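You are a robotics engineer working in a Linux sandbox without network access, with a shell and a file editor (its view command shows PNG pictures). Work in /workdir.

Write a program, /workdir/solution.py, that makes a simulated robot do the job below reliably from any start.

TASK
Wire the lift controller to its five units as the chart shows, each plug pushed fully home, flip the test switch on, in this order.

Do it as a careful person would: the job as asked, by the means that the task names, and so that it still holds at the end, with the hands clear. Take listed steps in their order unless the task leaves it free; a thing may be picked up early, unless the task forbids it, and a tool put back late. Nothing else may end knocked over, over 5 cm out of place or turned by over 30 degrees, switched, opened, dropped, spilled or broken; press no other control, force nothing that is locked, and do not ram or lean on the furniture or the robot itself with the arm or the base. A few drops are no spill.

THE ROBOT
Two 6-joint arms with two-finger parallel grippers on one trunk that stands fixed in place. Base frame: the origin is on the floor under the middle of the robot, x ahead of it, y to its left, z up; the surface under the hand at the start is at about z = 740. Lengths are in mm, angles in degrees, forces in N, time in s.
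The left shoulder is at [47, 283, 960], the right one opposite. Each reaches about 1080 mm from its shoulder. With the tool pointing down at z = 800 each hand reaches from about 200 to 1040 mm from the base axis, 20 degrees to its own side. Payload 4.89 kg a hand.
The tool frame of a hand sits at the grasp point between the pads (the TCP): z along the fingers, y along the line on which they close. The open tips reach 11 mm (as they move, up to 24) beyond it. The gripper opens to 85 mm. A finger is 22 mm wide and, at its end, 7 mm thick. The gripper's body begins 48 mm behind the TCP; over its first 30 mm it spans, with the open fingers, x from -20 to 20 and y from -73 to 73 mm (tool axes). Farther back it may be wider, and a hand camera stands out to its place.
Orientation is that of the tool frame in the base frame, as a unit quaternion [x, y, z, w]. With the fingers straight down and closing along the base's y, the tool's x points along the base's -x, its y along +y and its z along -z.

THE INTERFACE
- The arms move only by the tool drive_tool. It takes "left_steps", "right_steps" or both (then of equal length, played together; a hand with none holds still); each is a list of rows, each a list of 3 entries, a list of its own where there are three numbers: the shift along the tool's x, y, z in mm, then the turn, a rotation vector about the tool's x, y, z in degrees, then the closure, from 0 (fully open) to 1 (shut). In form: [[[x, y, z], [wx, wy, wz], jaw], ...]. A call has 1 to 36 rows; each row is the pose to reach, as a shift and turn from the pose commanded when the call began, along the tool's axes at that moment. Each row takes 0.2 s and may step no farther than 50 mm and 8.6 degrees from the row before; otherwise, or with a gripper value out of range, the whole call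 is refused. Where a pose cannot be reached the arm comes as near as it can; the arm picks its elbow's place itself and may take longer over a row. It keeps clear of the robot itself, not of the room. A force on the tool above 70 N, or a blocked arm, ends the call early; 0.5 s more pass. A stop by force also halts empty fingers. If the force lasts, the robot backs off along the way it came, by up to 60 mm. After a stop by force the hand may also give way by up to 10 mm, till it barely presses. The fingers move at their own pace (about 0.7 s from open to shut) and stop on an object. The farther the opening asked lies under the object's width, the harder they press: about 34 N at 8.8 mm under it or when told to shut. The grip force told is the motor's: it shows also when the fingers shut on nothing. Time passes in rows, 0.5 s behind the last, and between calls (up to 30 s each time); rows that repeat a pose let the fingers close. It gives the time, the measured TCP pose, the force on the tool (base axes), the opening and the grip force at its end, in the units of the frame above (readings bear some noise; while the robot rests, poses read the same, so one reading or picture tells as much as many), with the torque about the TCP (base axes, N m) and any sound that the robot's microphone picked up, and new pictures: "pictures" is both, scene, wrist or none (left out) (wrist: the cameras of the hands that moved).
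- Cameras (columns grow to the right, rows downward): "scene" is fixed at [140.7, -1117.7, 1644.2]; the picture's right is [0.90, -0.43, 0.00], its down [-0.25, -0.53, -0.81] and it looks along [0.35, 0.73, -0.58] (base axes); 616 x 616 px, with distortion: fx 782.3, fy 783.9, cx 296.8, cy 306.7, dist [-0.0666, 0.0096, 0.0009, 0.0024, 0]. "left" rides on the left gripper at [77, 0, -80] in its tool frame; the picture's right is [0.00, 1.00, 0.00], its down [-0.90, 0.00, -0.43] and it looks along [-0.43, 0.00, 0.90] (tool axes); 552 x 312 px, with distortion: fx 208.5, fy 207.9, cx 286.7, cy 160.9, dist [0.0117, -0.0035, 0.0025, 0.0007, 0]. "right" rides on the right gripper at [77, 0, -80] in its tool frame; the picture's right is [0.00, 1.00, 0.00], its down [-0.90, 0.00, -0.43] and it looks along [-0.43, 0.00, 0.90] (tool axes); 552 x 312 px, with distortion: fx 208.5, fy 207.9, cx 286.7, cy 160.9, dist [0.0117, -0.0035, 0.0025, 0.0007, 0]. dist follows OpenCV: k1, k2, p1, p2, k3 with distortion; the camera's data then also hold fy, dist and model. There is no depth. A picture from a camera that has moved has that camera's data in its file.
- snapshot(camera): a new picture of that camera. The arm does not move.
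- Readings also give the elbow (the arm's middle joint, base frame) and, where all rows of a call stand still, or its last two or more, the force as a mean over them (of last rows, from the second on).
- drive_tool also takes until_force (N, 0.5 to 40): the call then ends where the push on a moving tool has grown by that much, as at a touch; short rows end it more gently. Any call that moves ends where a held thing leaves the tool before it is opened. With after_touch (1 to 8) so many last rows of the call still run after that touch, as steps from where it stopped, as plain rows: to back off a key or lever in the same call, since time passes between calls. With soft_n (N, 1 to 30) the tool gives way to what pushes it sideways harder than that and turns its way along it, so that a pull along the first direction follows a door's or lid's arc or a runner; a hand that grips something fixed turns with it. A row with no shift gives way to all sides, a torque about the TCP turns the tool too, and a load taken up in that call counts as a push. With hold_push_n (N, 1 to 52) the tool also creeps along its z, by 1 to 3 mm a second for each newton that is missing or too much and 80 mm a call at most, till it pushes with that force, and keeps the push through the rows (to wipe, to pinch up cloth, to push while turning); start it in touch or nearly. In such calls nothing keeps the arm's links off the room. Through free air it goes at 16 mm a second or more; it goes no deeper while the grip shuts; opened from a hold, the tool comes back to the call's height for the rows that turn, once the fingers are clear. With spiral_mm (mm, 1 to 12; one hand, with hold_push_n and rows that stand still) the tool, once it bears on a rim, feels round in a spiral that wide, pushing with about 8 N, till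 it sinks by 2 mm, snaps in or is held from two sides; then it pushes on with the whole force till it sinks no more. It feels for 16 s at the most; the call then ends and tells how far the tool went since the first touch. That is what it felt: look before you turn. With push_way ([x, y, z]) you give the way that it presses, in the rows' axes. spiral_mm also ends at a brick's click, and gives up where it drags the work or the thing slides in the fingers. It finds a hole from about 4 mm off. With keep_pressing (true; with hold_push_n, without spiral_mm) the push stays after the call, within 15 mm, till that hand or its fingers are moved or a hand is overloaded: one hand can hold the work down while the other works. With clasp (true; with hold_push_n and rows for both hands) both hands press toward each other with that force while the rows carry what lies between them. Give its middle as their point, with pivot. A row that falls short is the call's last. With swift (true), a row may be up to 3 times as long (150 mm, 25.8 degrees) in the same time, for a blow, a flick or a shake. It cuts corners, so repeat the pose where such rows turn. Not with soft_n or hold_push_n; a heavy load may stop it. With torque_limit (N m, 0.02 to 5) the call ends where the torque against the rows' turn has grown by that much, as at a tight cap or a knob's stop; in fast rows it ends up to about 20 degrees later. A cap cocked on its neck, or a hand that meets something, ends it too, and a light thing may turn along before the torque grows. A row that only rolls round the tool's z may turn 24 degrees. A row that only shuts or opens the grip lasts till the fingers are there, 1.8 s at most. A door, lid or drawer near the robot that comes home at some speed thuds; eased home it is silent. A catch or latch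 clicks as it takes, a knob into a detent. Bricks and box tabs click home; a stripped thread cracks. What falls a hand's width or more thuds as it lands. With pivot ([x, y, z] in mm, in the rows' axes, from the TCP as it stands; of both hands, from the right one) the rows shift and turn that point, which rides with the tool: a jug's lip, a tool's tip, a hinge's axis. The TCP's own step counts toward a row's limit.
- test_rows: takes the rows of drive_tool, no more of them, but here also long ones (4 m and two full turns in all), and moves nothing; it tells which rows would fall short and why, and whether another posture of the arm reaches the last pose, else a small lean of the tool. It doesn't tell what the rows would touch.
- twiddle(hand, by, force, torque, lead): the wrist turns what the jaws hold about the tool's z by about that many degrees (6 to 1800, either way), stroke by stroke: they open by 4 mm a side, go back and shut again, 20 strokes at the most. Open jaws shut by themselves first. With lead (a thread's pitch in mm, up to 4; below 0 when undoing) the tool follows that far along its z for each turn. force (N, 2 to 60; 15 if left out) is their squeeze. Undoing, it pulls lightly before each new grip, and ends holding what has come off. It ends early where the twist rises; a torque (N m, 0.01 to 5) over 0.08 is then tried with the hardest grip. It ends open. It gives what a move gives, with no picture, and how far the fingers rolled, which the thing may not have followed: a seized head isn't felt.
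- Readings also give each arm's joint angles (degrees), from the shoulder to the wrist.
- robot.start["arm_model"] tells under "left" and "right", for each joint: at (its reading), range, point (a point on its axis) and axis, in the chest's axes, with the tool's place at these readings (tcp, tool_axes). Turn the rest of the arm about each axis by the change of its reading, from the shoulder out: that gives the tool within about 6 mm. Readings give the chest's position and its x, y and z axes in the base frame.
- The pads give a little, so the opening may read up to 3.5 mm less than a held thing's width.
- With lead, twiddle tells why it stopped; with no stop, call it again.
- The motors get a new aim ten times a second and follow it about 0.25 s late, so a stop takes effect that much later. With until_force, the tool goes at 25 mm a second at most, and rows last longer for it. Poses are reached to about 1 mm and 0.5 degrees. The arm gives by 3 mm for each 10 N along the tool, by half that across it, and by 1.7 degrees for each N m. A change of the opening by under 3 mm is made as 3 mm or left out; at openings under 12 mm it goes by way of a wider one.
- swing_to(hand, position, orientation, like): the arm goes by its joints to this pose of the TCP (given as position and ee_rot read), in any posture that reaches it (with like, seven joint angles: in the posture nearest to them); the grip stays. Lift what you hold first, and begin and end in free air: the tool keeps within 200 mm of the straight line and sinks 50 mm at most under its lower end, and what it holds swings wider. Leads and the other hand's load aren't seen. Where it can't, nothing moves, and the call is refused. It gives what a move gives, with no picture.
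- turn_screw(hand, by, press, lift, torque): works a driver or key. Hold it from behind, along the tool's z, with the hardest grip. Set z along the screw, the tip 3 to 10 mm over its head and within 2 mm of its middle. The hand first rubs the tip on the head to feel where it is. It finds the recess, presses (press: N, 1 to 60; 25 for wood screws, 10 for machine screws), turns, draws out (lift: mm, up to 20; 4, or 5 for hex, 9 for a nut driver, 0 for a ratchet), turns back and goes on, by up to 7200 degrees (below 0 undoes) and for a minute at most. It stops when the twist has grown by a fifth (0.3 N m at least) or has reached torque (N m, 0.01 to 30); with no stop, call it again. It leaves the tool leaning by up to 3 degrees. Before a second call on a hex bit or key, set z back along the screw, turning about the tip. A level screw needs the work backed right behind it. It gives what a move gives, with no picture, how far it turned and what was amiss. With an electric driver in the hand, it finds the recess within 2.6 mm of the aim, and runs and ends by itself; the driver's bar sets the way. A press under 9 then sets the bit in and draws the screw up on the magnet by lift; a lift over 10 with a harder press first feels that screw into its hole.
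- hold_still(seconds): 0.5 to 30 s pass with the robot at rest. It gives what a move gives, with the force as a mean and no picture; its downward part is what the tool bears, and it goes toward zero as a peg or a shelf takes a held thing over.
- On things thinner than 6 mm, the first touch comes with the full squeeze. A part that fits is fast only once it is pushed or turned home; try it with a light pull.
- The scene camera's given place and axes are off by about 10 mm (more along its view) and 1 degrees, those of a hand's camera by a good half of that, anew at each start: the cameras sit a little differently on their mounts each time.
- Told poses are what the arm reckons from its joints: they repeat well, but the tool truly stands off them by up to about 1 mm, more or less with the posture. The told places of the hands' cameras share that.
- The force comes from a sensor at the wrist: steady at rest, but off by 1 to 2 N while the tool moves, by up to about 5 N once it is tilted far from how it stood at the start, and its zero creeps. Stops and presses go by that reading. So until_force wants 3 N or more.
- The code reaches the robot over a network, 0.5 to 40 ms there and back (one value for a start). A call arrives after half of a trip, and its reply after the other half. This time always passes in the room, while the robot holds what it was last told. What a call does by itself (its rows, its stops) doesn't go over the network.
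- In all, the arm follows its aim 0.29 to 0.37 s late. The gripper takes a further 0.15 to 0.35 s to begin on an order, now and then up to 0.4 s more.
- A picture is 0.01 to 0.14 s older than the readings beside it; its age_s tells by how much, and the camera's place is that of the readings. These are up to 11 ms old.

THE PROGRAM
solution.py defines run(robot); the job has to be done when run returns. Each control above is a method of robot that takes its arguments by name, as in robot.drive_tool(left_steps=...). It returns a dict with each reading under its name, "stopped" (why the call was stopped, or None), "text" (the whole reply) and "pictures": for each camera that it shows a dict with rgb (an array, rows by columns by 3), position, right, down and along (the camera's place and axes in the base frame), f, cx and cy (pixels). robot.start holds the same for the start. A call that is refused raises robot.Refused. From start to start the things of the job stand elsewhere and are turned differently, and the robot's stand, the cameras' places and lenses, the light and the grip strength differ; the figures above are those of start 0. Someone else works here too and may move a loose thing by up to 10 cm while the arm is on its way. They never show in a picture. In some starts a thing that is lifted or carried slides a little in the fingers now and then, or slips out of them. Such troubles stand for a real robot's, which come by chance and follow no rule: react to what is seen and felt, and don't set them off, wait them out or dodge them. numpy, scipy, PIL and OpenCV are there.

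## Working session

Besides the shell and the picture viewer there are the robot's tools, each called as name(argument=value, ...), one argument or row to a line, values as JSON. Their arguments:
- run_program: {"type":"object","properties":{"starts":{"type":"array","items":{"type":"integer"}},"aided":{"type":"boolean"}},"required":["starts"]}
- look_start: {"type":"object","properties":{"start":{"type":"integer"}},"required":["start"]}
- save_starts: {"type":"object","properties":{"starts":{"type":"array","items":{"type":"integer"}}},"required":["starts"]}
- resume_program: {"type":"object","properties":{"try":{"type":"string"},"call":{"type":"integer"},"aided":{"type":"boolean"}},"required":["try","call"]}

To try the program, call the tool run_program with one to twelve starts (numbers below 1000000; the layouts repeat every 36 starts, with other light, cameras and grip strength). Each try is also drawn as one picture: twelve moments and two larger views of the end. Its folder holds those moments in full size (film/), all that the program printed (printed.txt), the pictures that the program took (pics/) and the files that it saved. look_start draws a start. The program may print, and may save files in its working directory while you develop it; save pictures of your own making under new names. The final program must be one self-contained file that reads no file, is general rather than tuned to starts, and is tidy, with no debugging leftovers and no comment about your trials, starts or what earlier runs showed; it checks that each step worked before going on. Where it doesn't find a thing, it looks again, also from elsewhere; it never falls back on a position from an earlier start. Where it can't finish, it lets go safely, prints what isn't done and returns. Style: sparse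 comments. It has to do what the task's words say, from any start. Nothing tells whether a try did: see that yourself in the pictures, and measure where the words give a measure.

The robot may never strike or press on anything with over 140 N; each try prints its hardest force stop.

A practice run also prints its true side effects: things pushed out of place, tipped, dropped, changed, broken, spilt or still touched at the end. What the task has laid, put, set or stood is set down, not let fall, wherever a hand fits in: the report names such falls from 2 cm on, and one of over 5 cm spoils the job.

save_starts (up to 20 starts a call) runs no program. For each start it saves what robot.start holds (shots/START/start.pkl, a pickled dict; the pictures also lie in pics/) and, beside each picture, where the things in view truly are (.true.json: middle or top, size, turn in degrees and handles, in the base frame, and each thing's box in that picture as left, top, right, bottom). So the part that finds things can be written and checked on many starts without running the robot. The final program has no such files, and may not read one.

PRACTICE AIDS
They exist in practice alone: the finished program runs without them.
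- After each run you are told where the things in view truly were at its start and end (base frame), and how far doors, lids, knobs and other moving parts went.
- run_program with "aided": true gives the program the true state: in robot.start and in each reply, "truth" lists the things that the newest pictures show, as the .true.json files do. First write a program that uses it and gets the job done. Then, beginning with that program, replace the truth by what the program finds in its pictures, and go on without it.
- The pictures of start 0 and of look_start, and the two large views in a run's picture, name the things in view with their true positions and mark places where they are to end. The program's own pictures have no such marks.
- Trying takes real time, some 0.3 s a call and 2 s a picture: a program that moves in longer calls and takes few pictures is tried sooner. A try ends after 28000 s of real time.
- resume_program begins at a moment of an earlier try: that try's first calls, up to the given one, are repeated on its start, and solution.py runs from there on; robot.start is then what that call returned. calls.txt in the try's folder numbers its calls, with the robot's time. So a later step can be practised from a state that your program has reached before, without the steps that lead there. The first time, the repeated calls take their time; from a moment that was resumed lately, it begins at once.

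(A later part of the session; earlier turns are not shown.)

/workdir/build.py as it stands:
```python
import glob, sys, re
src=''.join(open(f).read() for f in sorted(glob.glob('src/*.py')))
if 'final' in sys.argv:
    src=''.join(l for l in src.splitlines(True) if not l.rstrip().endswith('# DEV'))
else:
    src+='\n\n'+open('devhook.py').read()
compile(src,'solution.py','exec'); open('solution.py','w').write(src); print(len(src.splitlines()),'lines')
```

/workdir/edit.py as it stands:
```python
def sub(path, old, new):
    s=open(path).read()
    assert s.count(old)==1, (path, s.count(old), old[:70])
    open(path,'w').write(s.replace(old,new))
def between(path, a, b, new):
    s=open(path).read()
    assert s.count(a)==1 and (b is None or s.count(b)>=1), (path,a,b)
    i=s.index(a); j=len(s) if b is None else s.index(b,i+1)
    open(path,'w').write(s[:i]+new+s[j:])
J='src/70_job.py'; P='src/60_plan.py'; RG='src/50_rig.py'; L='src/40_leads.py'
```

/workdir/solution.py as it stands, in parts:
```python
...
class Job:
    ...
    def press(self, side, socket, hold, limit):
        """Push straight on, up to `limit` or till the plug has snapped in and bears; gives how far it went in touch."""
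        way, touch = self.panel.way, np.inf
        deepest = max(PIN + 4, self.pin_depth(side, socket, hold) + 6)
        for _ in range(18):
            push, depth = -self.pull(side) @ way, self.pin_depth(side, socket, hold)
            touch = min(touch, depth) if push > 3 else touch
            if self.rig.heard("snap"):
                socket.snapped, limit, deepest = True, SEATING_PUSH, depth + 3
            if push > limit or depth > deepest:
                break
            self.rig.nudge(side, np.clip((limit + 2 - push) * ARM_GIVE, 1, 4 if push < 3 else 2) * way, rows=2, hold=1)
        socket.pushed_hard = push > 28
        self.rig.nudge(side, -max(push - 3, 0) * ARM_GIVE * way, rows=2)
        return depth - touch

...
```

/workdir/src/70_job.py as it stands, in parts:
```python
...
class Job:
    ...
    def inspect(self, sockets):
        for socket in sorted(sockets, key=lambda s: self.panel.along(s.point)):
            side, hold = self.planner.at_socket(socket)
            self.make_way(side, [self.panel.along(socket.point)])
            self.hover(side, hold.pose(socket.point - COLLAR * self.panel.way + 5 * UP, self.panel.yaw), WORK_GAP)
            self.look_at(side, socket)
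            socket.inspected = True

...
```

View /workdir/tmp/a.png

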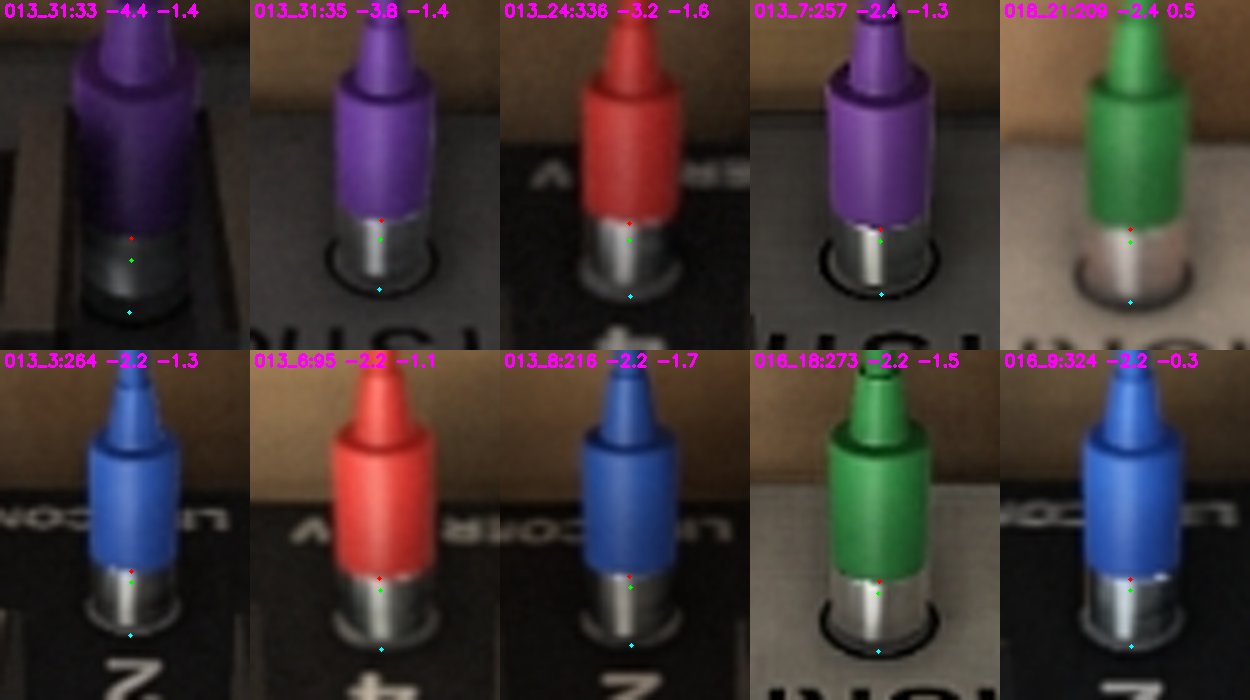

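```bash
cd /workdir && python3 - <<'E'
from edit import *
between(J,'        socket.filled = there and (','    def inspect(','''        allowance = 2.5 * socket.pushed_hard + 3.0 * socket.snapped
        socket.filled = there and allowance > 0 and ahead > -allowance
        socket.short_by = max(-ahead, 1.0) if there and not socket.filled else None
        socket.snapped &= there
        socket.pushed_hard &= socket.filled

''')
E
grep -n "def look_at" -A17 src/70_job.py; grep -n "pushed_hard" src/*.py; python3 build.py final; awk 'length>120{print FNR": "$0}' solution.py; cp solution.py tmp/final_024.py; cp -r src tmp/src_024
```

```text
379:    def look_at(self, side, socket):
380-        """Note whether a socket's plug is home, partly in, or not there."""
381-        view, wood, way = self.rig.view(side), self.wood[side], self.panel.way
382-        home = Plug(socket.colour, socket.point - COLLAR * way, way)
383-        ahead = 0.0 if socket.snapped and is_draped(view, wood, home) else barrel_end(view, wood, home)
384-        there = (ahead is not None and 1 - PIN < ahead < 4
385-                 and shows_plug(view, wood, Plug(home.colour, home.at(ahead), way)))
386-        dbg("seated?", socket.name, ahead, there)  # DEV
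387-        allowance = 2.5 * socket.pushed_hard + 3.0 * socket.snapped
388-        socket.filled = there and allowance > 0 and ahead > -allowance
389-        socket.short_by = max(-ahead, 1.0) if there and not socket.filled else None
390-        socket.snapped &= there
391-        socket.pushed_hard &= socket.filled
392-
393-    def inspect(self, sockets):
394-        for socket in sorted(sockets, key=lambda s: self.panel.along(s.point)):
395-            side, hold = self.planner.at_socket(socket)
396-            self.make_way(side, [self.panel.along(socket.point)])
src/60_plan.py:48:        self.blocked = self.inspected = self.snapped = self.pushed_hard = False
src/70_job.py:346:        socket.pushed_hard = push > 28
src/70_job.py:387:        allowance = 2.5 * socket.pushed_hard + 3.0 * socket.snapped
src/70_job.py:391:        socket.pushed_hard &= socket.filled
1682 lines
```

```bash
cd /workdir && python3 - <<'E'
from edit import *
sub(J,'''        socket.pushed_hard = push > 28
''','')
sub(J,'''            touch = min(touch, depth) if push > 3 else touch
''','''            touch = min(touch, depth) if push > 3 else touch
            socket.pushed_hard |= push > 28
''')
sub(J,'''        allowance = 2.5''','''        # A snap and a hard push each vouch for a plug that looks a little short.
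        allowance = 2.5''')
E
python3 build.py final; cp solution.py tmp/final_024.py; rm -r tmp/src_024; cp -r src tmp/src_024; grep -n "def press(" -A20 solution.py
```

```text
1683 lines
1483:    def press(self, side, socket, hold, limit):
1484-        """Push straight on, up to `limit` or till the plug has snapped in and bears; gives how far it went in touch."""
1485-        way, touch = self.panel.way, np.inf
1486-        deepest = max(PIN + 4, self.pin_depth(side, socket, hold) + 6)
1487-        for _ in range(18):
1488-            push, depth = -self.pull(side) @ way, self.pin_depth(side, socket, hold)
1489-            touch = min(touch, depth) if push > 3 else touch
1490-            socket.pushed_hard |= push > 28
1491-            if self.rig.heard("snap"):
1492-                socket.snapped, limit, deepest = True, SEATING_PUSH, depth + 3
1493-            if push > limit or depth > deepest:
1494-                break
1495-            self.rig.nudge(side, np.clip((limit + 2 - push) * ARM_GIVE, 1, 4 if push < 3 else 2) * way, rows=2, hold=1)
1496-        self.rig.nudge(side, -max(push - 3, 0) * ARM_GIVE * way, rows=2)
1497-        return depth - touch
1498-
1499-    def feel_for_hole(self, side, socket, hold, front):
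1500-        """Spiral a pin that has met the face; True if it went in."""
1501-        face = self.pin_depth(side, socket, hold)
1502-        self.rig.move({side: [front]}, settle=1)
1503-        self.rig.nudge(side, np.zeros(3), hold=2, hold_push_n=14, spiral_mm=6,
```

run_program(
  starts=[124,125,126,127,128,129,130,131,132,133,134,135],
)

```text
start 124: the program ran to its end; ended at 746 s after 458 calls; force stops 0; side effects: none; picture: runs/024_start124/film.png
truly, at the start (base frame, mm): red lead middle [489.0, 25.0, 743.0]; red plug middle [496.0, 318.0, 747.0], turned 5.0 degrees; red plug middle [482.0, -269.0, 747.0], turned 1.0 degrees; blue lead middle [547.0, 26.0, 743.0]; blue plug middle [540.0, 320.0, 747.0], turned 9.0 degrees; blue plug middle [552.0, -268.0, 747.0], turned 3.0 degrees; green lead middle [611.0, 33.0, 743.0]; green plug middle [606.0, 324.0, 747.0], turned 4.0 degrees; green plug middle [644.0, -254.0, 747.0], turned -165.0 degrees; orange lead middle [648.0, 167.0, 743.0]; orange plug middle [653.0, -126.0, 747.0], turned 1.0 degrees; orange plug middle [640.0, 460.0, 747.0], turned 2.0 degrees; purple lead middle [707.0, 200.0, 743.0]; purple plug middle [690.0, -93.0, 747.0], turned 78.0 degrees; purple plug middle [723.0, 494.0, 747.0], turned -1.0 degrees; test switch middle [815.0, -25.0, 833.0], turned to 0.0 degrees (shut 0.0, open 90.0)
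truly, at the end (base frame, mm): red lead middle [626.0, -136.0, 762.0]; red plug middle [749.0, 5.0, 785.0], turned -89.0 degrees; red plug middle [749.0, -325.0, 785.0], turned 109.0 degrees; blue lead middle [617.0, -71.0, 760.0]; blue plug middle [749.0, 95.0, 785.0], turned -88.0 degrees; blue plug middle [749.0, -235.0, 785.0], turned 98.0 degrees; green lead middle [610.0, -71.0, 758.0]; green plug middle [749.0, -40.0, 785.0], turned -89.0 degrees; green plug middle [748.0, -146.0, 784.0], turned -106.0 degrees; orange lead middle [617.0, 145.0, 758.0]; orange plug middle [749.0, 50.0, 785.0], turned -90.0 degrees; orange plug middle [749.0, 265.0, 785.0], turned -88.0 degrees; purple lead middle [613.0, 249.0, 755.0]; purple plug middle [748.0, 140.0, 784.0], turned -114.0 degrees; purple plug middle [749.0, 395.0, 785.0], turned -88.0 degrees; test switch middle [815.0, -26.0, 833.0], turned to 90.0 degrees (shut 0.0, open 90.0)
truly, parts that move: test switch turns from 0 (shut) to 90 (open) degrees: 0 at the start, 0 to 90 on the way, 90 at the end
All five leads are in and the test switch is on.

start 125: the program ran to its end; ended at 725 s after 423 calls; force stops 0; side effects: none; picture: runs/024_start125/film.png
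truly, at the start (base frame, mm): red lead middle [575.0, -168.0, 743.0]; red plug middle [511.0, 118.0, 748.0], turned 10.0 degrees; red plug middle [635.0, -455.0, 747.0], turned -173.0 degrees; blue lead middle [520.0, 66.0, 743.0]; blue plug middle [485.0, 357.0, 747.0], turned 14.0 degrees; blue plug middle [555.0, -226.0, 747.0], turned 10.0 degrees; green lead middle [662.0, 41.0, 743.0]; green plug middle [727.0, 324.0, 747.0], turned -6.0 degrees; green plug middle [598.0, -242.0, 747.0], turned 173.0 degrees; orange lead middle [640.0, 39.0, 744.0]; orange plug middle [642.0, -252.0, 748.0], turned 3.0 degrees; orange plug middle [648.0, 333.0, 747.0], turned 178.0 degrees; purple lead middle [654.0, -58.0, 744.0]; purple plug middle [635.0, -347.0, 747.0], turned 179.0 degrees; purple plug middle [693.0, 230.0, 747.0], turned 0.0 degrees; test switch middle [815.0, -75.0, 833.0], turned to 0.0 degrees (shut 0.0, open 90.0)
truly, at the end (base frame, mm): red lead middle [617.0, -215.0, 757.0]; red plug middle [749.0, -45.0, 785.0], turned -88.0 degrees; red plug middle [749.0, -375.0, 785.0], turned -106.0 degrees; blue lead middle [634.0, -136.0, 757.0]; blue plug middle [748.0, 45.0, 784.0], turned -50.0 degrees; blue plug middle [749.0, -285.0, 785.0], turned 111.0 degrees; green lead middle [679.0, -82.0, 766.0]; green plug middle [749.0, -90.0, 785.0], turned -93.0 degrees; green plug middle [749.0, -195.0, 785.0], turned -137.0 degrees; orange lead middle [625.0, 143.0, 786.0]; orange plug middle [748.0, 0.0, 786.0], turned -89.0 degrees; orange plug middle [749.0, 215.0, 785.0], turned 90.0 degrees; purple lead middle [644.0, 166.0, 766.0]; purple plug middle [748.0, 89.0, 784.0], turned -89.0 degrees; purple plug middle [749.0, 344.0, 785.0], turned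 -87.0 degrees; test switch middle [815.0, -76.0, 833.0], turned to 90.0 degrees (shut 0.0, open 90.0)
truly, parts that move: test switch turns from 0 (shut) to 90 (open) degrees: 0 at the start, 0 to 90 on the way, 90 at the end
All five leads are in and the test switch is on.

start 126: the program ran to its end; ended at 818 s after 457 calls; force stops 0; side effects: none; picture: runs/024_start126/film.png
truly, at the start (base frame, mm): red lead middle [509.0, -139.0, 743.0]; red plug middle [491.0, 155.0, 747.0], turned 10.0 degrees; red plug middle [525.0, -432.0, 747.0], turned 6.0 degrees; blue lead middle [573.0, -24.0, 743.0]; blue plug middle [599.0, 268.0, 747.0], turned 3.0 degrees; blue plug middle [545.0, -317.0, 747.0], turned -3.0 degrees; green lead middle [659.0, -36.0, 743.0]; green plug middle [723.0, 251.0, 747.0], turned -12.0 degrees; green plug middle [594.0, -322.0, 747.0], turned 168.0 degrees; orange lead middle [649.0, 69.0, 744.0]; orange plug middle [752.0, -192.0, 747.0], turned 39.0 degrees; orange plug middle [636.0, 358.0, 747.0], turned 177.0 degrees; purple lead middle [661.0, 64.0, 744.0]; purple plug middle [684.0, -228.0, 747.0], turned -177.0 degrees; purple plug middle [681.0, 356.0, 747.0], turned -14.0 degrees; test switch middle [815.0, -125.0, 833.0], turned to 0.0 degrees (shut 0.0, open 90.0)
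truly, at the end (base frame, mm): red lead middle [618.0, -270.0, 760.0]; red plug middle [749.0, -95.0, 785.0], turned -90.0 degrees; red plug middle [748.0, -425.0, 785.0], turned 105.0 degrees; blue lead middle [617.0, -177.0, 762.0]; blue plug middle [749.0, -5.0, 785.0], turned -84.0 degrees; blue plug middle [749.0, -335.0, 785.0], turned 113.0 degrees; green lead middle [630.0, -130.0, 761.0]; green plug middle [749.0, -140.0, 785.0], turned 88.0 degrees; green plug middle [749.0, -245.0, 785.0], turned 91.0 degrees; orange lead middle [613.0, 74.0, 760.0]; orange plug middle [749.0, -50.0, 785.0], turned 90.0 degrees; orange plug middle [749.0, 165.0, 785.0], turned -90.0 degrees; purple lead middle [631.0, 115.0, 760.0]; purple plug middle [749.0, 39.0, 785.0], turned 104.0 degrees; purple plug middle [749.0, 295.0, 785.0], turned -89.0 degrees; test switch middle [815.0, -126.0, 833.0], turned to 90.0 degrees (shut 0.0, open 90.0)
truly, parts that move: test switch turns from 0 (shut) to 90 (open) degrees: 0 at the start, 0 to 90 on the way, 90 at the end
All five leads are in and the test switch is on.

start 127: the program ran to its end; ended at 589 s after 346 calls; force stops 0; side effects: none; picture: runs/024_start127/film.png
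truly, at the start (base frame, mm): red lead middle [557.0, -46.0, 743.0]; red plug middle [544.0, 248.0, 747.0], turned 9.0 degrees; red plug middle [568.0, -339.0, 747.0], turned 5.0 degrees; blue lead middle [612.0, 26.0, 743.0]; blue plug middle [643.0, 318.0, 747.0], turned 2.0 degrees; blue plug middle [579.0, -266.0, 747.0], turned -4.0 degrees; green lead middle [699.0, -165.0, 743.0]; green plug middle [661.0, 124.0, 747.0], turned 1.0 degrees; green plug middle [728.0, -457.0, 747.0], turned -174.0 degrees; orange lead middle [718.0, 76.0, 744.0]; orange plug middle [661.0, -210.0, 747.0], turned 177.0 degrees; orange plug middle [766.0, 363.0, 747.0], turned -8.0 degrees; purple lead middle [760.0, -20.0, 744.0]; purple plug middle [782.0, -312.0, 747.0], turned -176.0 degrees; purple plug middle [729.0, 271.0, 747.0], turned 8.0 degrees; test switch middle [865.0, -125.0, 833.0], turned to 0.0 degrees (shut 0.0, open 90.0)
truly, at the end (base frame, mm): red lead middle [666.0, -267.0, 761.0]; red plug middle [799.0, -95.0, 785.0], turned -88.0 degrees; red plug middle [799.0, -425.0, 785.0], turned -143.0 degrees; blue lead middle [670.0, -170.0, 759.0]; blue plug middle [799.0, -5.0, 785.0], turned -82.0 degrees; blue plug middle [799.0, -335.0, 785.0], turned -92.0 degrees; green lead middle [675.0, -143.0, 763.0]; green plug middle [799.0, -140.0, 785.0], turned -89.0 degrees; green plug middle [798.0, -245.0, 785.0], turned -87.0 degrees; orange lead middle [654.0, 56.0, 755.0]; orange plug middle [799.0, -50.0, 785.0], turned -94.0 degrees; orange plug middle [799.0, 165.0, 785.0], turned -86.0 degrees; purple lead middle [706.0, 101.0, 762.0]; purple plug middle [799.0, 40.0, 785.0], turned -90.0 degrees; purple plug middle [799.0, 294.0, 785.0],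 turned -85.0 degrees; test switch middle [865.0, -126.0, 833.0], turned to 90.0 degrees (shut 0.0, open 90.0)
truly, parts that move: test switch turns from 0 (shut) to 90 (open) degrees: 0 at the start, 0 to 90 on the way, 90 at the end
All five leads are in and the test switch is on.

start 128: the program ran to its end; ended at 618 s after 362 calls; force stops 0; side effects: none; picture: runs/024_start128/film.png
truly, at the start (base frame, mm): red lead middle [484.0, -21.0, 743.0]; red plug middle [473.0, 273.0, 747.0], turned 3.0 degrees; red plug middle [475.0, -314.0, 747.0], turned 172.0 degrees; blue lead middle [521.0, -94.0, 743.0]; blue plug middle [542.0, 199.0, 747.0], turned 5.0 degrees; blue plug middle [498.0, -387.0, 747.0], turned -3.0 degrees; green lead middle [653.0, -85.0, 744.0]; green plug middle [617.0, 204.0, 747.0], turned 6.0 degrees; green plug middle [674.0, -377.0, 747.0], turned -174.0 degrees; orange lead middle [637.0, 43.0, 743.0]; orange plug middle [625.0, -249.0, 747.0], turned 166.0 degrees; orange plug middle [636.0, 335.0, 747.0], turned 4.0 degrees; purple lead middle [727.0, 71.0, 743.0]; purple plug middle [737.0, -222.0, 747.0], turned 84.0 degrees; purple plug middle [717.0, 365.0, 747.0], turned 4.0 degrees; test switch middle [815.0, -75.0, 833.0], turned to 0.0 degrees (shut 0.0, open 90.0)
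truly, at the end (base frame, mm): red lead middle [617.0, -219.0, 759.0]; red plug middle [749.0, -45.0, 785.0], turned -89.0 degrees; red plug middle [749.0, -375.0, 785.0], turned -93.0 degrees; blue lead middle [621.0, -127.0, 762.0]; blue plug middle [749.0, 45.0, 785.0], turned -51.0 degrees; blue plug middle [749.0, -285.0, 785.0], turned -92.0 degrees; green lead middle [603.0, -116.0, 758.0]; green plug middle [749.0, -90.0, 785.0], turned -95.0 degrees; green plug middle [749.0, -195.0, 785.0], turned -131.0 degrees; orange lead middle [622.0, 71.0, 763.0]; orange plug middle [749.0, 0.0, 785.0], turned -93.0 degrees; orange plug middle [749.0, 215.0, 785.0], turned -55.0 degrees; purple lead middle [636.0, 165.0, 760.0]; purple plug middle [749.0, 90.0, 785.0], turned 84.0 degrees; purple plug middle [749.0, 345.0, 785.0], turned -81.0 degrees; test switch middle [815.0, -76.0, 833.0], turned to 90.0 degrees (shut 0.0, open 90.0)
truly, parts that move: test switch turns from 0 (shut) to 90 (open) degrees: 0 at the start, 0 to 90 on the way, 90 at the end
All five leads are in and the test switch is on.

start 129: the program ran to its end; ended at 694 s after 415 calls; force stops 0; side effects: none; picture: runs/024_start129/film.png
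truly, at the start (base frame, mm): red lead middle [551.0, -55.0, 743.0]; red plug middle [563.0, 239.0, 747.0], turned 4.0 degrees; red plug middle [539.0, -348.0, 747.0], turned 0.0 degrees; blue lead middle [596.0, -34.0, 743.0]; blue plug middle [596.0, 260.0, 747.0], turned 8.0 degrees; blue plug middle [595.0, -327.0, 747.0], turned 2.0 degrees; green lead middle [653.0, 38.0, 743.0]; green plug middle [653.0, 331.0, 747.0], turned 29.0 degrees; green plug middle [651.0, -256.0, 747.0], turned 117.0 degrees; orange lead middle [732.0, -56.0, 743.0]; orange plug middle [691.0, -347.0, 748.0], turned 53.0 degrees; orange plug middle [786.0, 231.0, 748.0], turned 161.0 degrees; purple lead middle [757.0, 96.0, 747.0]; purple plug middle [768.0, -195.0, 747.0], turned 12.0 degrees; purple plug middle [749.0, 389.0, 747.0], turned -166.0 degrees; test switch middle [865.0, -75.0, 833.0], turned to 0.0 degrees (shut 0.0, open 90.0)
truly, at the end (base frame, mm): red lead middle [675.0, -185.0, 761.0]; red plug middle [799.0, -45.0, 785.0], turned -88.0 degrees; red plug middle [798.0, -375.0, 784.0], turned 102.0 degrees; blue lead middle [671.0, -117.0, 757.0]; blue plug middle [799.0, 45.0, 785.0], turned -86.0 degrees; blue plug middle [799.0, -285.0, 785.0], turned 106.0 degrees; green lead middle [688.0, -56.0, 765.0]; green plug middle [799.0, -90.0, 785.0], turned -88.0 degrees; green plug middle [798.0, -194.0, 785.0], turned 79.0 degrees; orange lead middle [664.0, 69.0, 762.0]; orange plug middle [799.0, 0.0, 785.0], turned 93.0 degrees; orange plug middle [798.0, 215.0, 785.0], turned 88.0 degrees; purple lead middle [663.0, 197.0, 762.0]; purple plug middle [799.0, 90.0, 785.0], turned 90.0 degrees; purple plug middle [799.0, 345.0, 785.0], turned 90.0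 degrees; test switch middle [865.0, -76.0, 833.0], turned to 90.0 degrees (shut 0.0, open 90.0)
truly, parts that move: test switch turns from 0 (shut) to 90 (open) degrees: 0 at the start, 0 to 90 on the way, 90 at the end
All five leads are in and the test switch is on.

start 130: the program ran to its end; ended at 988 s after 572 calls; force stops 1, the hardest at 77 N; side effects: none; picture: runs/024_start130/film.png
truly, at the start (base frame, mm): red lead middle [590.0, -156.0, 744.0]; red plug middle [570.0, 136.0, 747.0], turned 1.0 degrees; red plug middle [623.0, -445.0, 747.0], turned -168.0 degrees; blue lead middle [593.0, 6.0, 744.0]; blue plug middle [575.0, 297.0, 747.0], turned -176.0 degrees; blue plug middle [653.0, -272.0, 747.0], turned 31.0 degrees; green lead middle [736.0, -100.0, 744.0]; green plug middle [799.0, 186.0, 747.0], turned 160.0 degrees; green plug middle [692.0, -390.0, 747.0], turned -7.0 degrees; orange lead middle [750.0, -29.0, 744.0]; orange plug middle [745.0, -316.0, 747.0], turned 180.0 degrees; orange plug middle [785.0, 256.0, 747.0], turned 1.0 degrees; purple lead middle [712.0, 64.0, 743.0]; purple plug middle [725.0, -227.0, 748.0], turned -161.0 degrees; purple plug middle [706.0, 357.0, 747.0], turned 3.0 degrees; test switch middle [865.0, -75.0, 833.0], turned to 0.0 degrees (shut 0.0, open 90.0)
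truly, at the end (base frame, mm): red lead middle [667.0, -219.0, 759.0]; red plug middle [799.0, -45.0, 785.0], turned -88.0 degrees; red plug middle [799.0, -375.0, 785.0], turned -94.0 degrees; blue lead middle [681.0, -137.0, 767.0]; blue plug middle [799.0, 45.0, 785.0], turned -86.0 degrees; blue plug middle [799.0, -285.0, 785.0], turned 99.0 degrees; green lead middle [705.0, -100.0, 773.0]; green plug middle [799.0, -90.0, 785.0], turned -90.0 degrees; green plug middle [799.0, -195.0, 785.0], turned 96.0 degrees; orange lead middle [699.0, 62.0, 779.0]; orange plug middle [798.0, 0.0, 784.0], turned -109.0 degrees; orange plug middle [799.0, 215.0, 785.0], turned -96.0 degrees; purple lead middle [722.0, 130.0, 776.0]; purple plug middle [798.0, 90.0, 784.0], turned -97.0 degrees; purple plug middle [798.0, 344.0, 785.0], turned -81.0 degrees; test switch middle [865.0, -75.0, 833.0], turned to 90.0 degrees (shut 0.0, open 90.0)
truly, parts that move: test switch turns from 0 (shut) to 90 (open) degrees: 0 at the start, 0 to 90 on the way, 90 at the end
All five leads are in and the test switch is on.

start 131: the program ran to its end; ended at 710 s after 413 calls; force stops 0; side effects: none; picture: runs/024_start131/film.png
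truly, at the start (base frame, mm): red lead middle [522.0, -68.0, 744.0]; red plug middle [656.0, 144.0, 748.0], turned 105.0 degrees; red plug middle [527.0, -353.0, 747.0], turned 4.0 degrees; blue lead middle [553.0, 30.0, 745.0]; blue plug middle [541.0, 323.0, 747.0], turned 0.0 degrees; blue plug middle [557.0, -263.0, 747.0], turned 178.0 degrees; green lead middle [601.0, 105.0, 743.0]; green plug middle [607.0, 399.0, 747.0], turned 25.0 degrees; green plug middle [594.0, -189.0, 747.0], turned 135.0 degrees; orange lead middle [737.0, 169.0, 743.0]; orange plug middle [733.0, -125.0, 747.0], turned 81.0 degrees; orange plug middle [739.0, 463.0, 747.0], turned 2.0 degrees; purple lead middle [695.0, 49.0, 743.0]; purple plug middle [665.0, -243.0, 747.0], turned 76.0 degrees; purple plug middle [724.0, 341.0, 747.0], turned -3.0 degrees; test switch middle [815.0, -25.0, 833.0], turned to 0.0 degrees (shut 0.0, open 90.0)
truly, at the end (base frame, mm): red lead middle [640.0, -125.0, 760.0]; red plug middle [749.0, 5.0, 785.0], turned -88.0 degrees; red plug middle [748.0, -325.0, 785.0], turned 94.0 degrees; blue lead middle [617.0, -72.0, 760.0]; blue plug middle [749.0, 95.0, 785.0], turned 95.0 degrees; blue plug middle [749.0, -235.0, 785.0], turned 89.0 degrees; green lead middle [650.0, -20.0, 766.0]; green plug middle [749.0, -40.0, 785.0], turned 89.0 degrees; green plug middle [749.0, -145.0, 785.0], turned 90.0 degrees; orange lead middle [646.0, 118.0, 762.0]; orange plug middle [749.0, 50.0, 785.0], turned 90.0 degrees; orange plug middle [749.0, 265.0, 785.0], turned 94.0 degrees; purple lead middle [670.0, 188.0, 764.0]; purple plug middle [749.0, 139.0, 785.0], turned 89.0 degrees; purple plug middle [749.0, 394.0, 785.0], turned -89.0 degrees
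truly, parts that move: test switch turns from 0 (shut) to 90 (open) degrees: 0 at the start, 0 to 90 on the way, 90 at the end
All five leads are in and the test switch is on.

start 132: the program ran to its end; ended at 862 s after 494 calls; force stops 0; side effects: none; picture: runs/024_start132/film.png
truly, at the start (base frame, mm): red lead middle [554.0, 25.0, 743.0]; red plug middle [589.0, 304.0, 747.0], turned -175.0 degrees; red plug middle [508.0, -254.0, 747.0], turned 9.0 degrees; blue lead middle [551.0, -50.0, 744.0]; blue plug middle [550.0, 243.0, 747.0], turned 2.0 degrees; blue plug middle [540.0, -344.0, 747.0], turned 179.0 degrees; green lead middle [693.0, -49.0, 744.0]; green plug middle [744.0, 239.0, 747.0], turned -3.0 degrees; green plug middle [644.0, -338.0, 747.0], turned 172.0 degrees; orange lead middle [723.0, 31.0, 745.0]; orange plug middle [721.0, -247.0, 747.0], turned 23.0 degrees; orange plug middle [748.0, 315.0, 747.0], turned -174.0 degrees; purple lead middle [729.0, 97.0, 743.0]; purple plug middle [745.0, -194.0, 747.0], turned -11.0 degrees; purple plug middle [715.0, 390.0, 747.0], turned 178.0 degrees; test switch middle [815.0, -75.0, 833.0], turned to 0.0 degrees (shut 0.0, open 90.0)
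truly, at the end (base frame, mm): red lead middle [650.0, -166.0, 759.0]; red plug middle [749.0, -45.0, 785.0], turned -88.0 degrees; red plug middle [748.0, -375.0, 785.0], turned 136.0 degrees; blue lead middle [647.0, -80.0, 758.0]; blue plug middle [749.0, 45.0, 785.0], turned -88.0 degrees; blue plug middle [748.0, -285.0, 784.0], turned 97.0 degrees; green lead middle [639.0, -67.0, 760.0]; green plug middle [748.0, -89.0, 785.0], turned -92.0 degrees; green plug middle [749.0, -195.0, 785.0], turned -94.0 degrees; orange lead middle [611.0, 127.0, 762.0]; orange plug middle [748.0, 0.0, 784.0], turned 86.0 degrees; orange plug middle [748.0, 215.0, 785.0], turned 88.0 degrees; purple lead middle [627.0, 253.0, 757.0]; purple plug middle [749.0, 90.0, 785.0], turned -90.0 degrees; purple plug middle [749.0, 345.0, 785.0], turned -83.0 degrees; test switch middle [815.0, -76.0, 833.0], turned to 90.0 degrees (shut 0.0, open 90.0)
truly, parts that move: test switch turns from 0 (shut) to 90 (open) degrees: 0 at the start, 0 to 90 on the way, 90 at the end
All five leads are in and the test switch is on.

start 133: the program ran to its end; ended at 730 s after 417 calls; force stops 0; side effects: none; picture: runs/024_start133/film.png
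truly, at the start (base frame, mm): red lead middle [609.0, -123.0, 743.0]; red plug middle [557.0, 166.0, 747.0], turned 17.0 degrees; red plug middle [661.0, -412.0, 747.0], turned 13.0 degrees; blue lead middle [570.0, -37.0, 743.0]; blue plug middle [534.0, 254.0, 747.0], turned 15.0 degrees; blue plug middle [604.0, -329.0, 747.0], turned 9.0 degrees; green lead middle [783.0, -98.0, 744.0]; green plug middle [725.0, 187.0, 748.0], turned -158.0 degrees; green plug middle [809.0, -389.0, 747.0], turned 8.0 degrees; orange lead middle [762.0, 28.0, 743.0]; orange plug middle [748.0, -262.0, 747.0], turned -175.0 degrees; orange plug middle [786.0, 320.0, 747.0], turned -2.0 degrees; purple lead middle [754.0, 136.0, 744.0]; purple plug middle [803.0, -148.0, 747.0], turned 17.0 degrees; purple plug middle [725.0, 426.0, 747.0], turned -176.0 degrees; test switch middle [865.0, -25.0, 833.0], turned to 0.0 degrees (shut 0.0, open 90.0)
truly, at the end (base frame, mm): red lead middle [717.0, -99.0, 766.0]; red plug middle [798.0, 6.0, 785.0], turned -66.0 degrees; red plug middle [799.0, -325.0, 785.0], turned -91.0 degrees; blue lead middle [682.0, -48.0, 762.0]; blue plug middle [799.0, 95.0, 785.0], turned -87.0 degrees; blue plug middle [799.0, -235.0, 785.0], turned 98.0 degrees; green lead middle [725.0, -20.0, 763.0]; green plug middle [799.0, -40.0, 785.0], turned 93.0 degrees; green plug middle [798.0, -145.0, 784.0], turned -78.0 degrees; orange lead middle [683.0, 113.0, 763.0]; orange plug middle [798.0, 50.0, 784.0], turned -101.0 degrees; orange plug middle [799.0, 265.0, 785.0], turned -90.0 degrees; purple lead middle [690.0, 209.0, 760.0]; purple plug middle [799.0, 139.0, 785.0], turned 94.0 degrees; purple plug middle [799.0, 395.0, 785.0], turned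 84.0 degrees; test switch middle [865.0, -26.0, 833.0], turned to 90.0 degrees (shut 0.0, open 90.0)
truly, parts that move: test switch turns from 0 (shut) to 90 (open) degrees: 0 at the start, 0 to 90 on the way, 90 at the end
All five leads are in and the test switch is on.

start 134: the program ran to its end; ended at 595 s after 366 calls; force stops 0; side effects: none; picture: runs/024_start134/film.png
truly, at the start (base frame, mm): red lead middle [540.0, -4.0, 743.0]; red plug middle [597.0, 284.0, 747.0], turned 138.0 degrees; red plug middle [481.0, -292.0, 747.0], turned -9.0 degrees; blue lead middle [611.0, -189.0, 743.0]; blue plug middle [618.0, 103.0, 747.0], turned -11.0 degrees; blue plug middle [639.0, -481.0, 747.0], turned 7.0 degrees; green lead middle [666.0, -122.0, 745.0]; green plug middle [749.0, 160.0, 748.0], turned -26.0 degrees; green plug middle [612.0, -409.0, 748.0], turned 179.0 degrees; orange lead middle [658.0, -58.0, 743.0]; orange plug middle [673.0, -350.0, 747.0], turned 1.0 degrees; orange plug middle [644.0, 234.0, 747.0], turned 5.0 degrees; purple lead middle [710.0, 16.0, 743.0]; purple plug middle [697.0, -278.0, 747.0], turned 170.0 degrees; purple plug middle [722.0, 309.0, 747.0], turned -1.0 degrees; test switch middle [815.0, -125.0, 833.0], turned to 0.0 degrees (shut 0.0, open 90.0)
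truly, at the end (base frame, mm): red lead middle [619.0, -264.0, 758.0]; red plug middle [749.0, -95.0, 785.0], turned -86.0 degrees; red plug middle [749.0, -425.0, 785.0], turned 101.0 degrees; blue lead middle [616.0, -172.0, 763.0]; blue plug middle [749.0, -5.0, 785.0], turned -61.0 degrees; blue plug middle [749.0, -335.0, 785.0], turned -95.0 degrees; green lead middle [606.0, -153.0, 764.0]; green plug middle [749.0, -140.0, 785.0], turned -91.0 degrees; green plug middle [749.0, -245.0, 785.0], turned -89.0 degrees; orange lead middle [612.0, 36.0, 763.0]; orange plug middle [749.0, -50.0, 785.0], turned 106.0 degrees; orange plug middle [749.0, 165.0, 784.0], turned -90.0 degrees; purple lead middle [644.0, 114.0, 761.0]; purple plug middle [749.0, 40.0, 785.0], turned -89.0 degrees; purple plug middle [749.0, 295.0, 785.0], turned 79.0 degrees; test switch middle [815.0, -125.0, 833.0], turned to 90.0 degrees (shut 0.0, open 90.0)
truly, parts that move: test switch turns from 0 (shut) to 90 (open) degrees: 0 at the start, 0 to 90 on the way, 90 at the end
All five leads are in and the test switch is on.

start 135: the program ran to its end; ended at 562 s after 336 calls; force stops 0; side effects: none; picture: runs/024_start135/film.png
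truly, at the start (base frame, mm): red lead middle [582.0, -199.0, 743.0]; red plug middle [530.0, 90.0, 747.0], turned 16.0 degrees; red plug middle [632.0, -488.0, 747.0], turned 13.0 degrees; blue lead middle [655.0, -159.0, 744.0]; blue plug middle [606.0, 128.0, 747.0], turned 178.0 degrees; blue plug middle [723.0, -444.0, 747.0], turned 7.0 degrees; green lead middle [678.0, -132.0, 744.0]; green plug middle [678.0, 159.0, 747.0], turned -177.0 degrees; green plug middle [668.0, -423.0, 747.0], turned 0.0 degrees; orange lead middle [654.0, -12.0, 745.0]; orange plug middle [685.0, -300.0, 749.0], turned -156.0 degrees; orange plug middle [644.0, 280.0, 747.0], turned 3.0 degrees; purple lead middle [723.0, 46.0, 743.0]; purple plug middle [752.0, -246.0, 747.0], turned 87.0 degrees; purple plug middle [693.0, 338.0, 747.0], turned 8.0 degrees; test switch middle [865.0, -125.0, 833.0], turned to 0.0 degrees (shut 0.0, open 90.0)
truly, at the end (base frame, mm): red lead middle [673.0, -265.0, 757.0]; red plug middle [799.0, -95.0, 785.0], turned -90.0 degrees; red plug middle [799.0, -425.0, 785.0], turned 109.0 degrees; blue lead middle [678.0, -163.0, 759.0]; blue plug middle [799.0, -5.0, 785.0], turned -87.0 degrees; blue plug middle [799.0, -335.0, 785.0], turned 93.0 degrees; green lead middle [704.0, -125.0, 769.0]; green plug middle [799.0, -140.0, 785.0], turned -90.0 degrees; green plug middle [798.0, -244.0, 785.0], turned 79.0 degrees; orange lead middle [683.0, 12.0, 760.0]; orange plug middle [799.0, -50.0, 785.0], turned -89.0 degrees; orange plug middle [799.0, 165.0, 785.0], turned -89.0 degrees; purple lead middle [663.0, 147.0, 758.0]; purple plug middle [799.0, 40.0, 785.0], turned -91.0 degrees; purple plug middle [799.0, 295.0, 785.0],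 turned -84.0 degrees; test switch middle [865.0, -125.0, 833.0], turned to 90.0 degrees (shut 0.0, open 90.0)
truly, parts that move: test switch turns from 0 (shut) to 90 (open) degrees: 0 at the start, 0 to 90 on the way, 90 at the end
All five leads are in and the test switch is on.
```

```bash
cd /workdir && cmp solution.py tmp/final_024.py && echo same && wc -l solution.py && grep -nE "open\(|pickle|truth|DEV|imwrite|\.save\(" solution.py; ls runs/024_start130; cat runs/024_start130/printed.txt; grep -niE "stop|force" runs/024_start130/calls.txt | head -40; wc -l runs/024_start130/calls.txt
```

```text
same
1683 solution.py
calls.txt
film
film.png
pics
printed.txt
solution.py
All five leads are in and the test switch is on.
572 runs/024_start130/calls.txt
```

```bash
cd /workdir && grep -n "#" solution.py | head -100; sed -n 1,60p solution.py
```

```text
49:# ---------------------------------------------------------------- pictures
103:# ---------------------------------------------------------------- sockets
236:# ---------------------------------------------------------------- colours, chart and units
238:# Colours are log ratios (red/green, blue/green) against the table's wood, which cancels a camera's cast.
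244:# Each kind of unit: its box's colour, brightness and half width; the height and set-back of what it carries.
340:    # The hand camera hangs upside down: the chart's top row is the picture's lowest, its labels lie to the left.
373:        # along from, along to, depth from, depth to, top
412:# ---------------------------------------------------------------- plugs and cords
414:# A plug along its axis, from the middle of its coloured barrel toward the pin.
722:# ---------------------------------------------------------------- arms
886:# ---------------------------------------------------------------- planning grasps and moves
1172:# ---------------------------------------------------------------- the job
1194:    # ---- getting to know the bench
1248:    # ---- moving and looking
1291:    # ---- choosing what to do next
1332:    # ---- handling
1478:    # ---- at the sockets
1533:        # A snap and a hard push each vouch for a plug that looks a little short.
1626:    # ---- the test switch
"""Wire the lift controller to its five units as the chart shows, then turn the test switch on."""
import itertools

import cv2
import numpy as np
from scipy import ndimage
from scipy.optimize import least_squares, linear_sum_assignment
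from scipy.sparse import coo_matrix
from scipy.sparse.csgraph import dijkstra
from scipy.spatial.transform import Rotation

SIDES = ("left", "right")
UP = np.array([0.0, 0.0, 1.0])
TABLE_Z = 740.0
SOCKET_Z = TABLE_Z + 45.0


class Failed(Exception):
    """The job cannot be taken further."""


def heading(yaw):
    return np.array([np.cos(np.radians(yaw)), np.sin(np.radians(yaw)), 0.0])


def bearing(v):
    return float(np.degrees(np.arctan2(v[1], v[0])))


def wrap(angle):
    return (angle + 180.0) % 360.0 - 180.0


def unit(v):
    return v / max(np.linalg.norm(v), 1e-9)


def peaks(score, floor, size):
    """Rows and columns of the local maxima above a floor, best first."""
    top = (score >= cv2.dilate(score, np.ones((size, size), np.uint8))) & (score > floor)
    cells = np.argwhere(top)
    kept = []
    for cell in cells[np.argsort(-score[top])][:400]:
        if not kept or np.abs(np.array(kept) - cell).max(1).min() > size // 2:
            kept.append(cell)
    return kept


# ---------------------------------------------------------------- pictures

class View:
    """One picture of a hand camera, with the camera's pose corrected for its mount."""

    def __init__(self, side, picture, mount=None):
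        self.side = side
        self.rgb = np.asarray(picture["rgb"])[:, :, :3].astype(np.float32)
        self.told_position = np.array(picture["position"], float)
        self.told_axes = np.array([picture[k] for k in ("right", "down", "along")], float).T
        self.focal = np.array([picture["f"], picture.get("fy", picture["f"])], float)
        self.centre = np.array([picture["cx"], picture["cy"]], float)
```

```bash
cd /workdir && head -30 runs/024_start130/calls.txt; echo ...; awk '{print $3,$4}' runs/024_start130/calls.txt | sort | uniq -c | sort -rn | head; ls runs/024_start130/pics | wc -l; cat calls.py; cat pics2.py; cat odd.sh
```

```text
1 2.2 s drive_tool
2 2.3 s snapshot
3 2.3 s snapshot
4 5.2 s drive_tool
5 5.2 s snapshot
6 5.3 s snapshot
7 8.5 s drive_tool
8 8.5 s snapshot
9 8.5 s snapshot
10 10.1 s drive_tool
11 10.2 s snapshot
12 10.2 s snapshot
13 12.4 s drive_tool
14 12.4 s snapshot
15 12.4 s snapshot
16 22.9 s drive_tool
17 22.9 s snapshot
18 22.9 s snapshot
19 24.9 s drive_tool
20 27.6 s drive_tool
21 27.6 s snapshot
22 30.3 s drive_tool
23 33.1 s drive_tool
24 33.1 s snapshot
25 33.2 s snapshot
26 38.0 s drive_tool
27 38.0 s snapshot
28 39.4 s drive_tool
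29 41.0 s drive_tool
30 42.6 s drive_tool
...
    456 s drive_tool
    116 s snapshot
238
from dev import *
import sys
load(globals())
R=records(sys.argv[1]); a,b=int(sys.argv[2]),int(sys.argv[3])
for r in R:
    if r['kind']=='call' and r['name']=='drive_tool' and a<=r['n']<=b:
        rep=r['reply']
        for s in SIDES:
            if s+'_steps' in r['args']:
                yaw,roll,pitch=(Rotation.from_quat(rep[s+'_ee_rot'])*FINGERS_DOWN.inv()).as_euler('ZXY',degrees=True)
                print(r['n'],'%.0fs'%rep['clock'],s,len(r['args'][s+'_steps']),{k:v for k,v in r['args'].items() if 'steps' not in k},np.array(rep[s+'_position']),'%.0f %.0f %.0f'%(yaw,-pitch,roll),np.array(rep[s+'_wrist_force']),rep[s+'_finger_gap'],(rep['stopped'] or '')[:150])
from dev import *
import sys
ims=[];lab=[];C={}
for a in sys.argv[2:]:
    st,ns=a.split(':'); R=C.setdefault(st,None) or records(f'runs/{sys.argv[1]}_start{st}'); C[st]=R
    for n in ns.split(','):
        side={'l':'left','r':'right'}.get(n[-1]); n=int(n.rstrip('lr'))
        for r in snaps(R):
            if r['n']==n:
                for s,p in r['reply']['pictures'].items():
                    if side in(None,s): ims.append(np.ascontiguousarray(p['rgb'][::-1,::-1,::-1])); lab.append(f"{st}:{n} {s}")
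cv2.imwrite('tmp/a.png',montage(ims,3,1,lab)); print(len(ims))
python3 brief.py "$@" | sed -E 's/ P\(([^)]*)\)//g; s/ g14\.[0-9]\/[0-9.]+//; s/tow [a-z]+ \[[^>]*> \[[^]]*\] \[[^]]*\]//; s/ STOP\(the force on the tool changed by as \)/ S/g; s/! tension \[[^]]*\]/T/g; s/! giving way \[[^]]*\]/G/g; s/inspection:( seat -?[0-1]\.[0-9])+/inspection:/; s/ STOP\(the torque[^)]*\)//' | cut -c1-200 | grep -v -E "^[0-9]+ [0-9]+s [A-Za-z0-9 ]+ plug:( S)? short -?[0-3]\.[0-9]+ bite [0-9.]+ ang [-0-9,]+ e[-0-9.]+( T)* e[-0-9.]+ <snap> seat -?[01]\.[0-9]$|^$"
```

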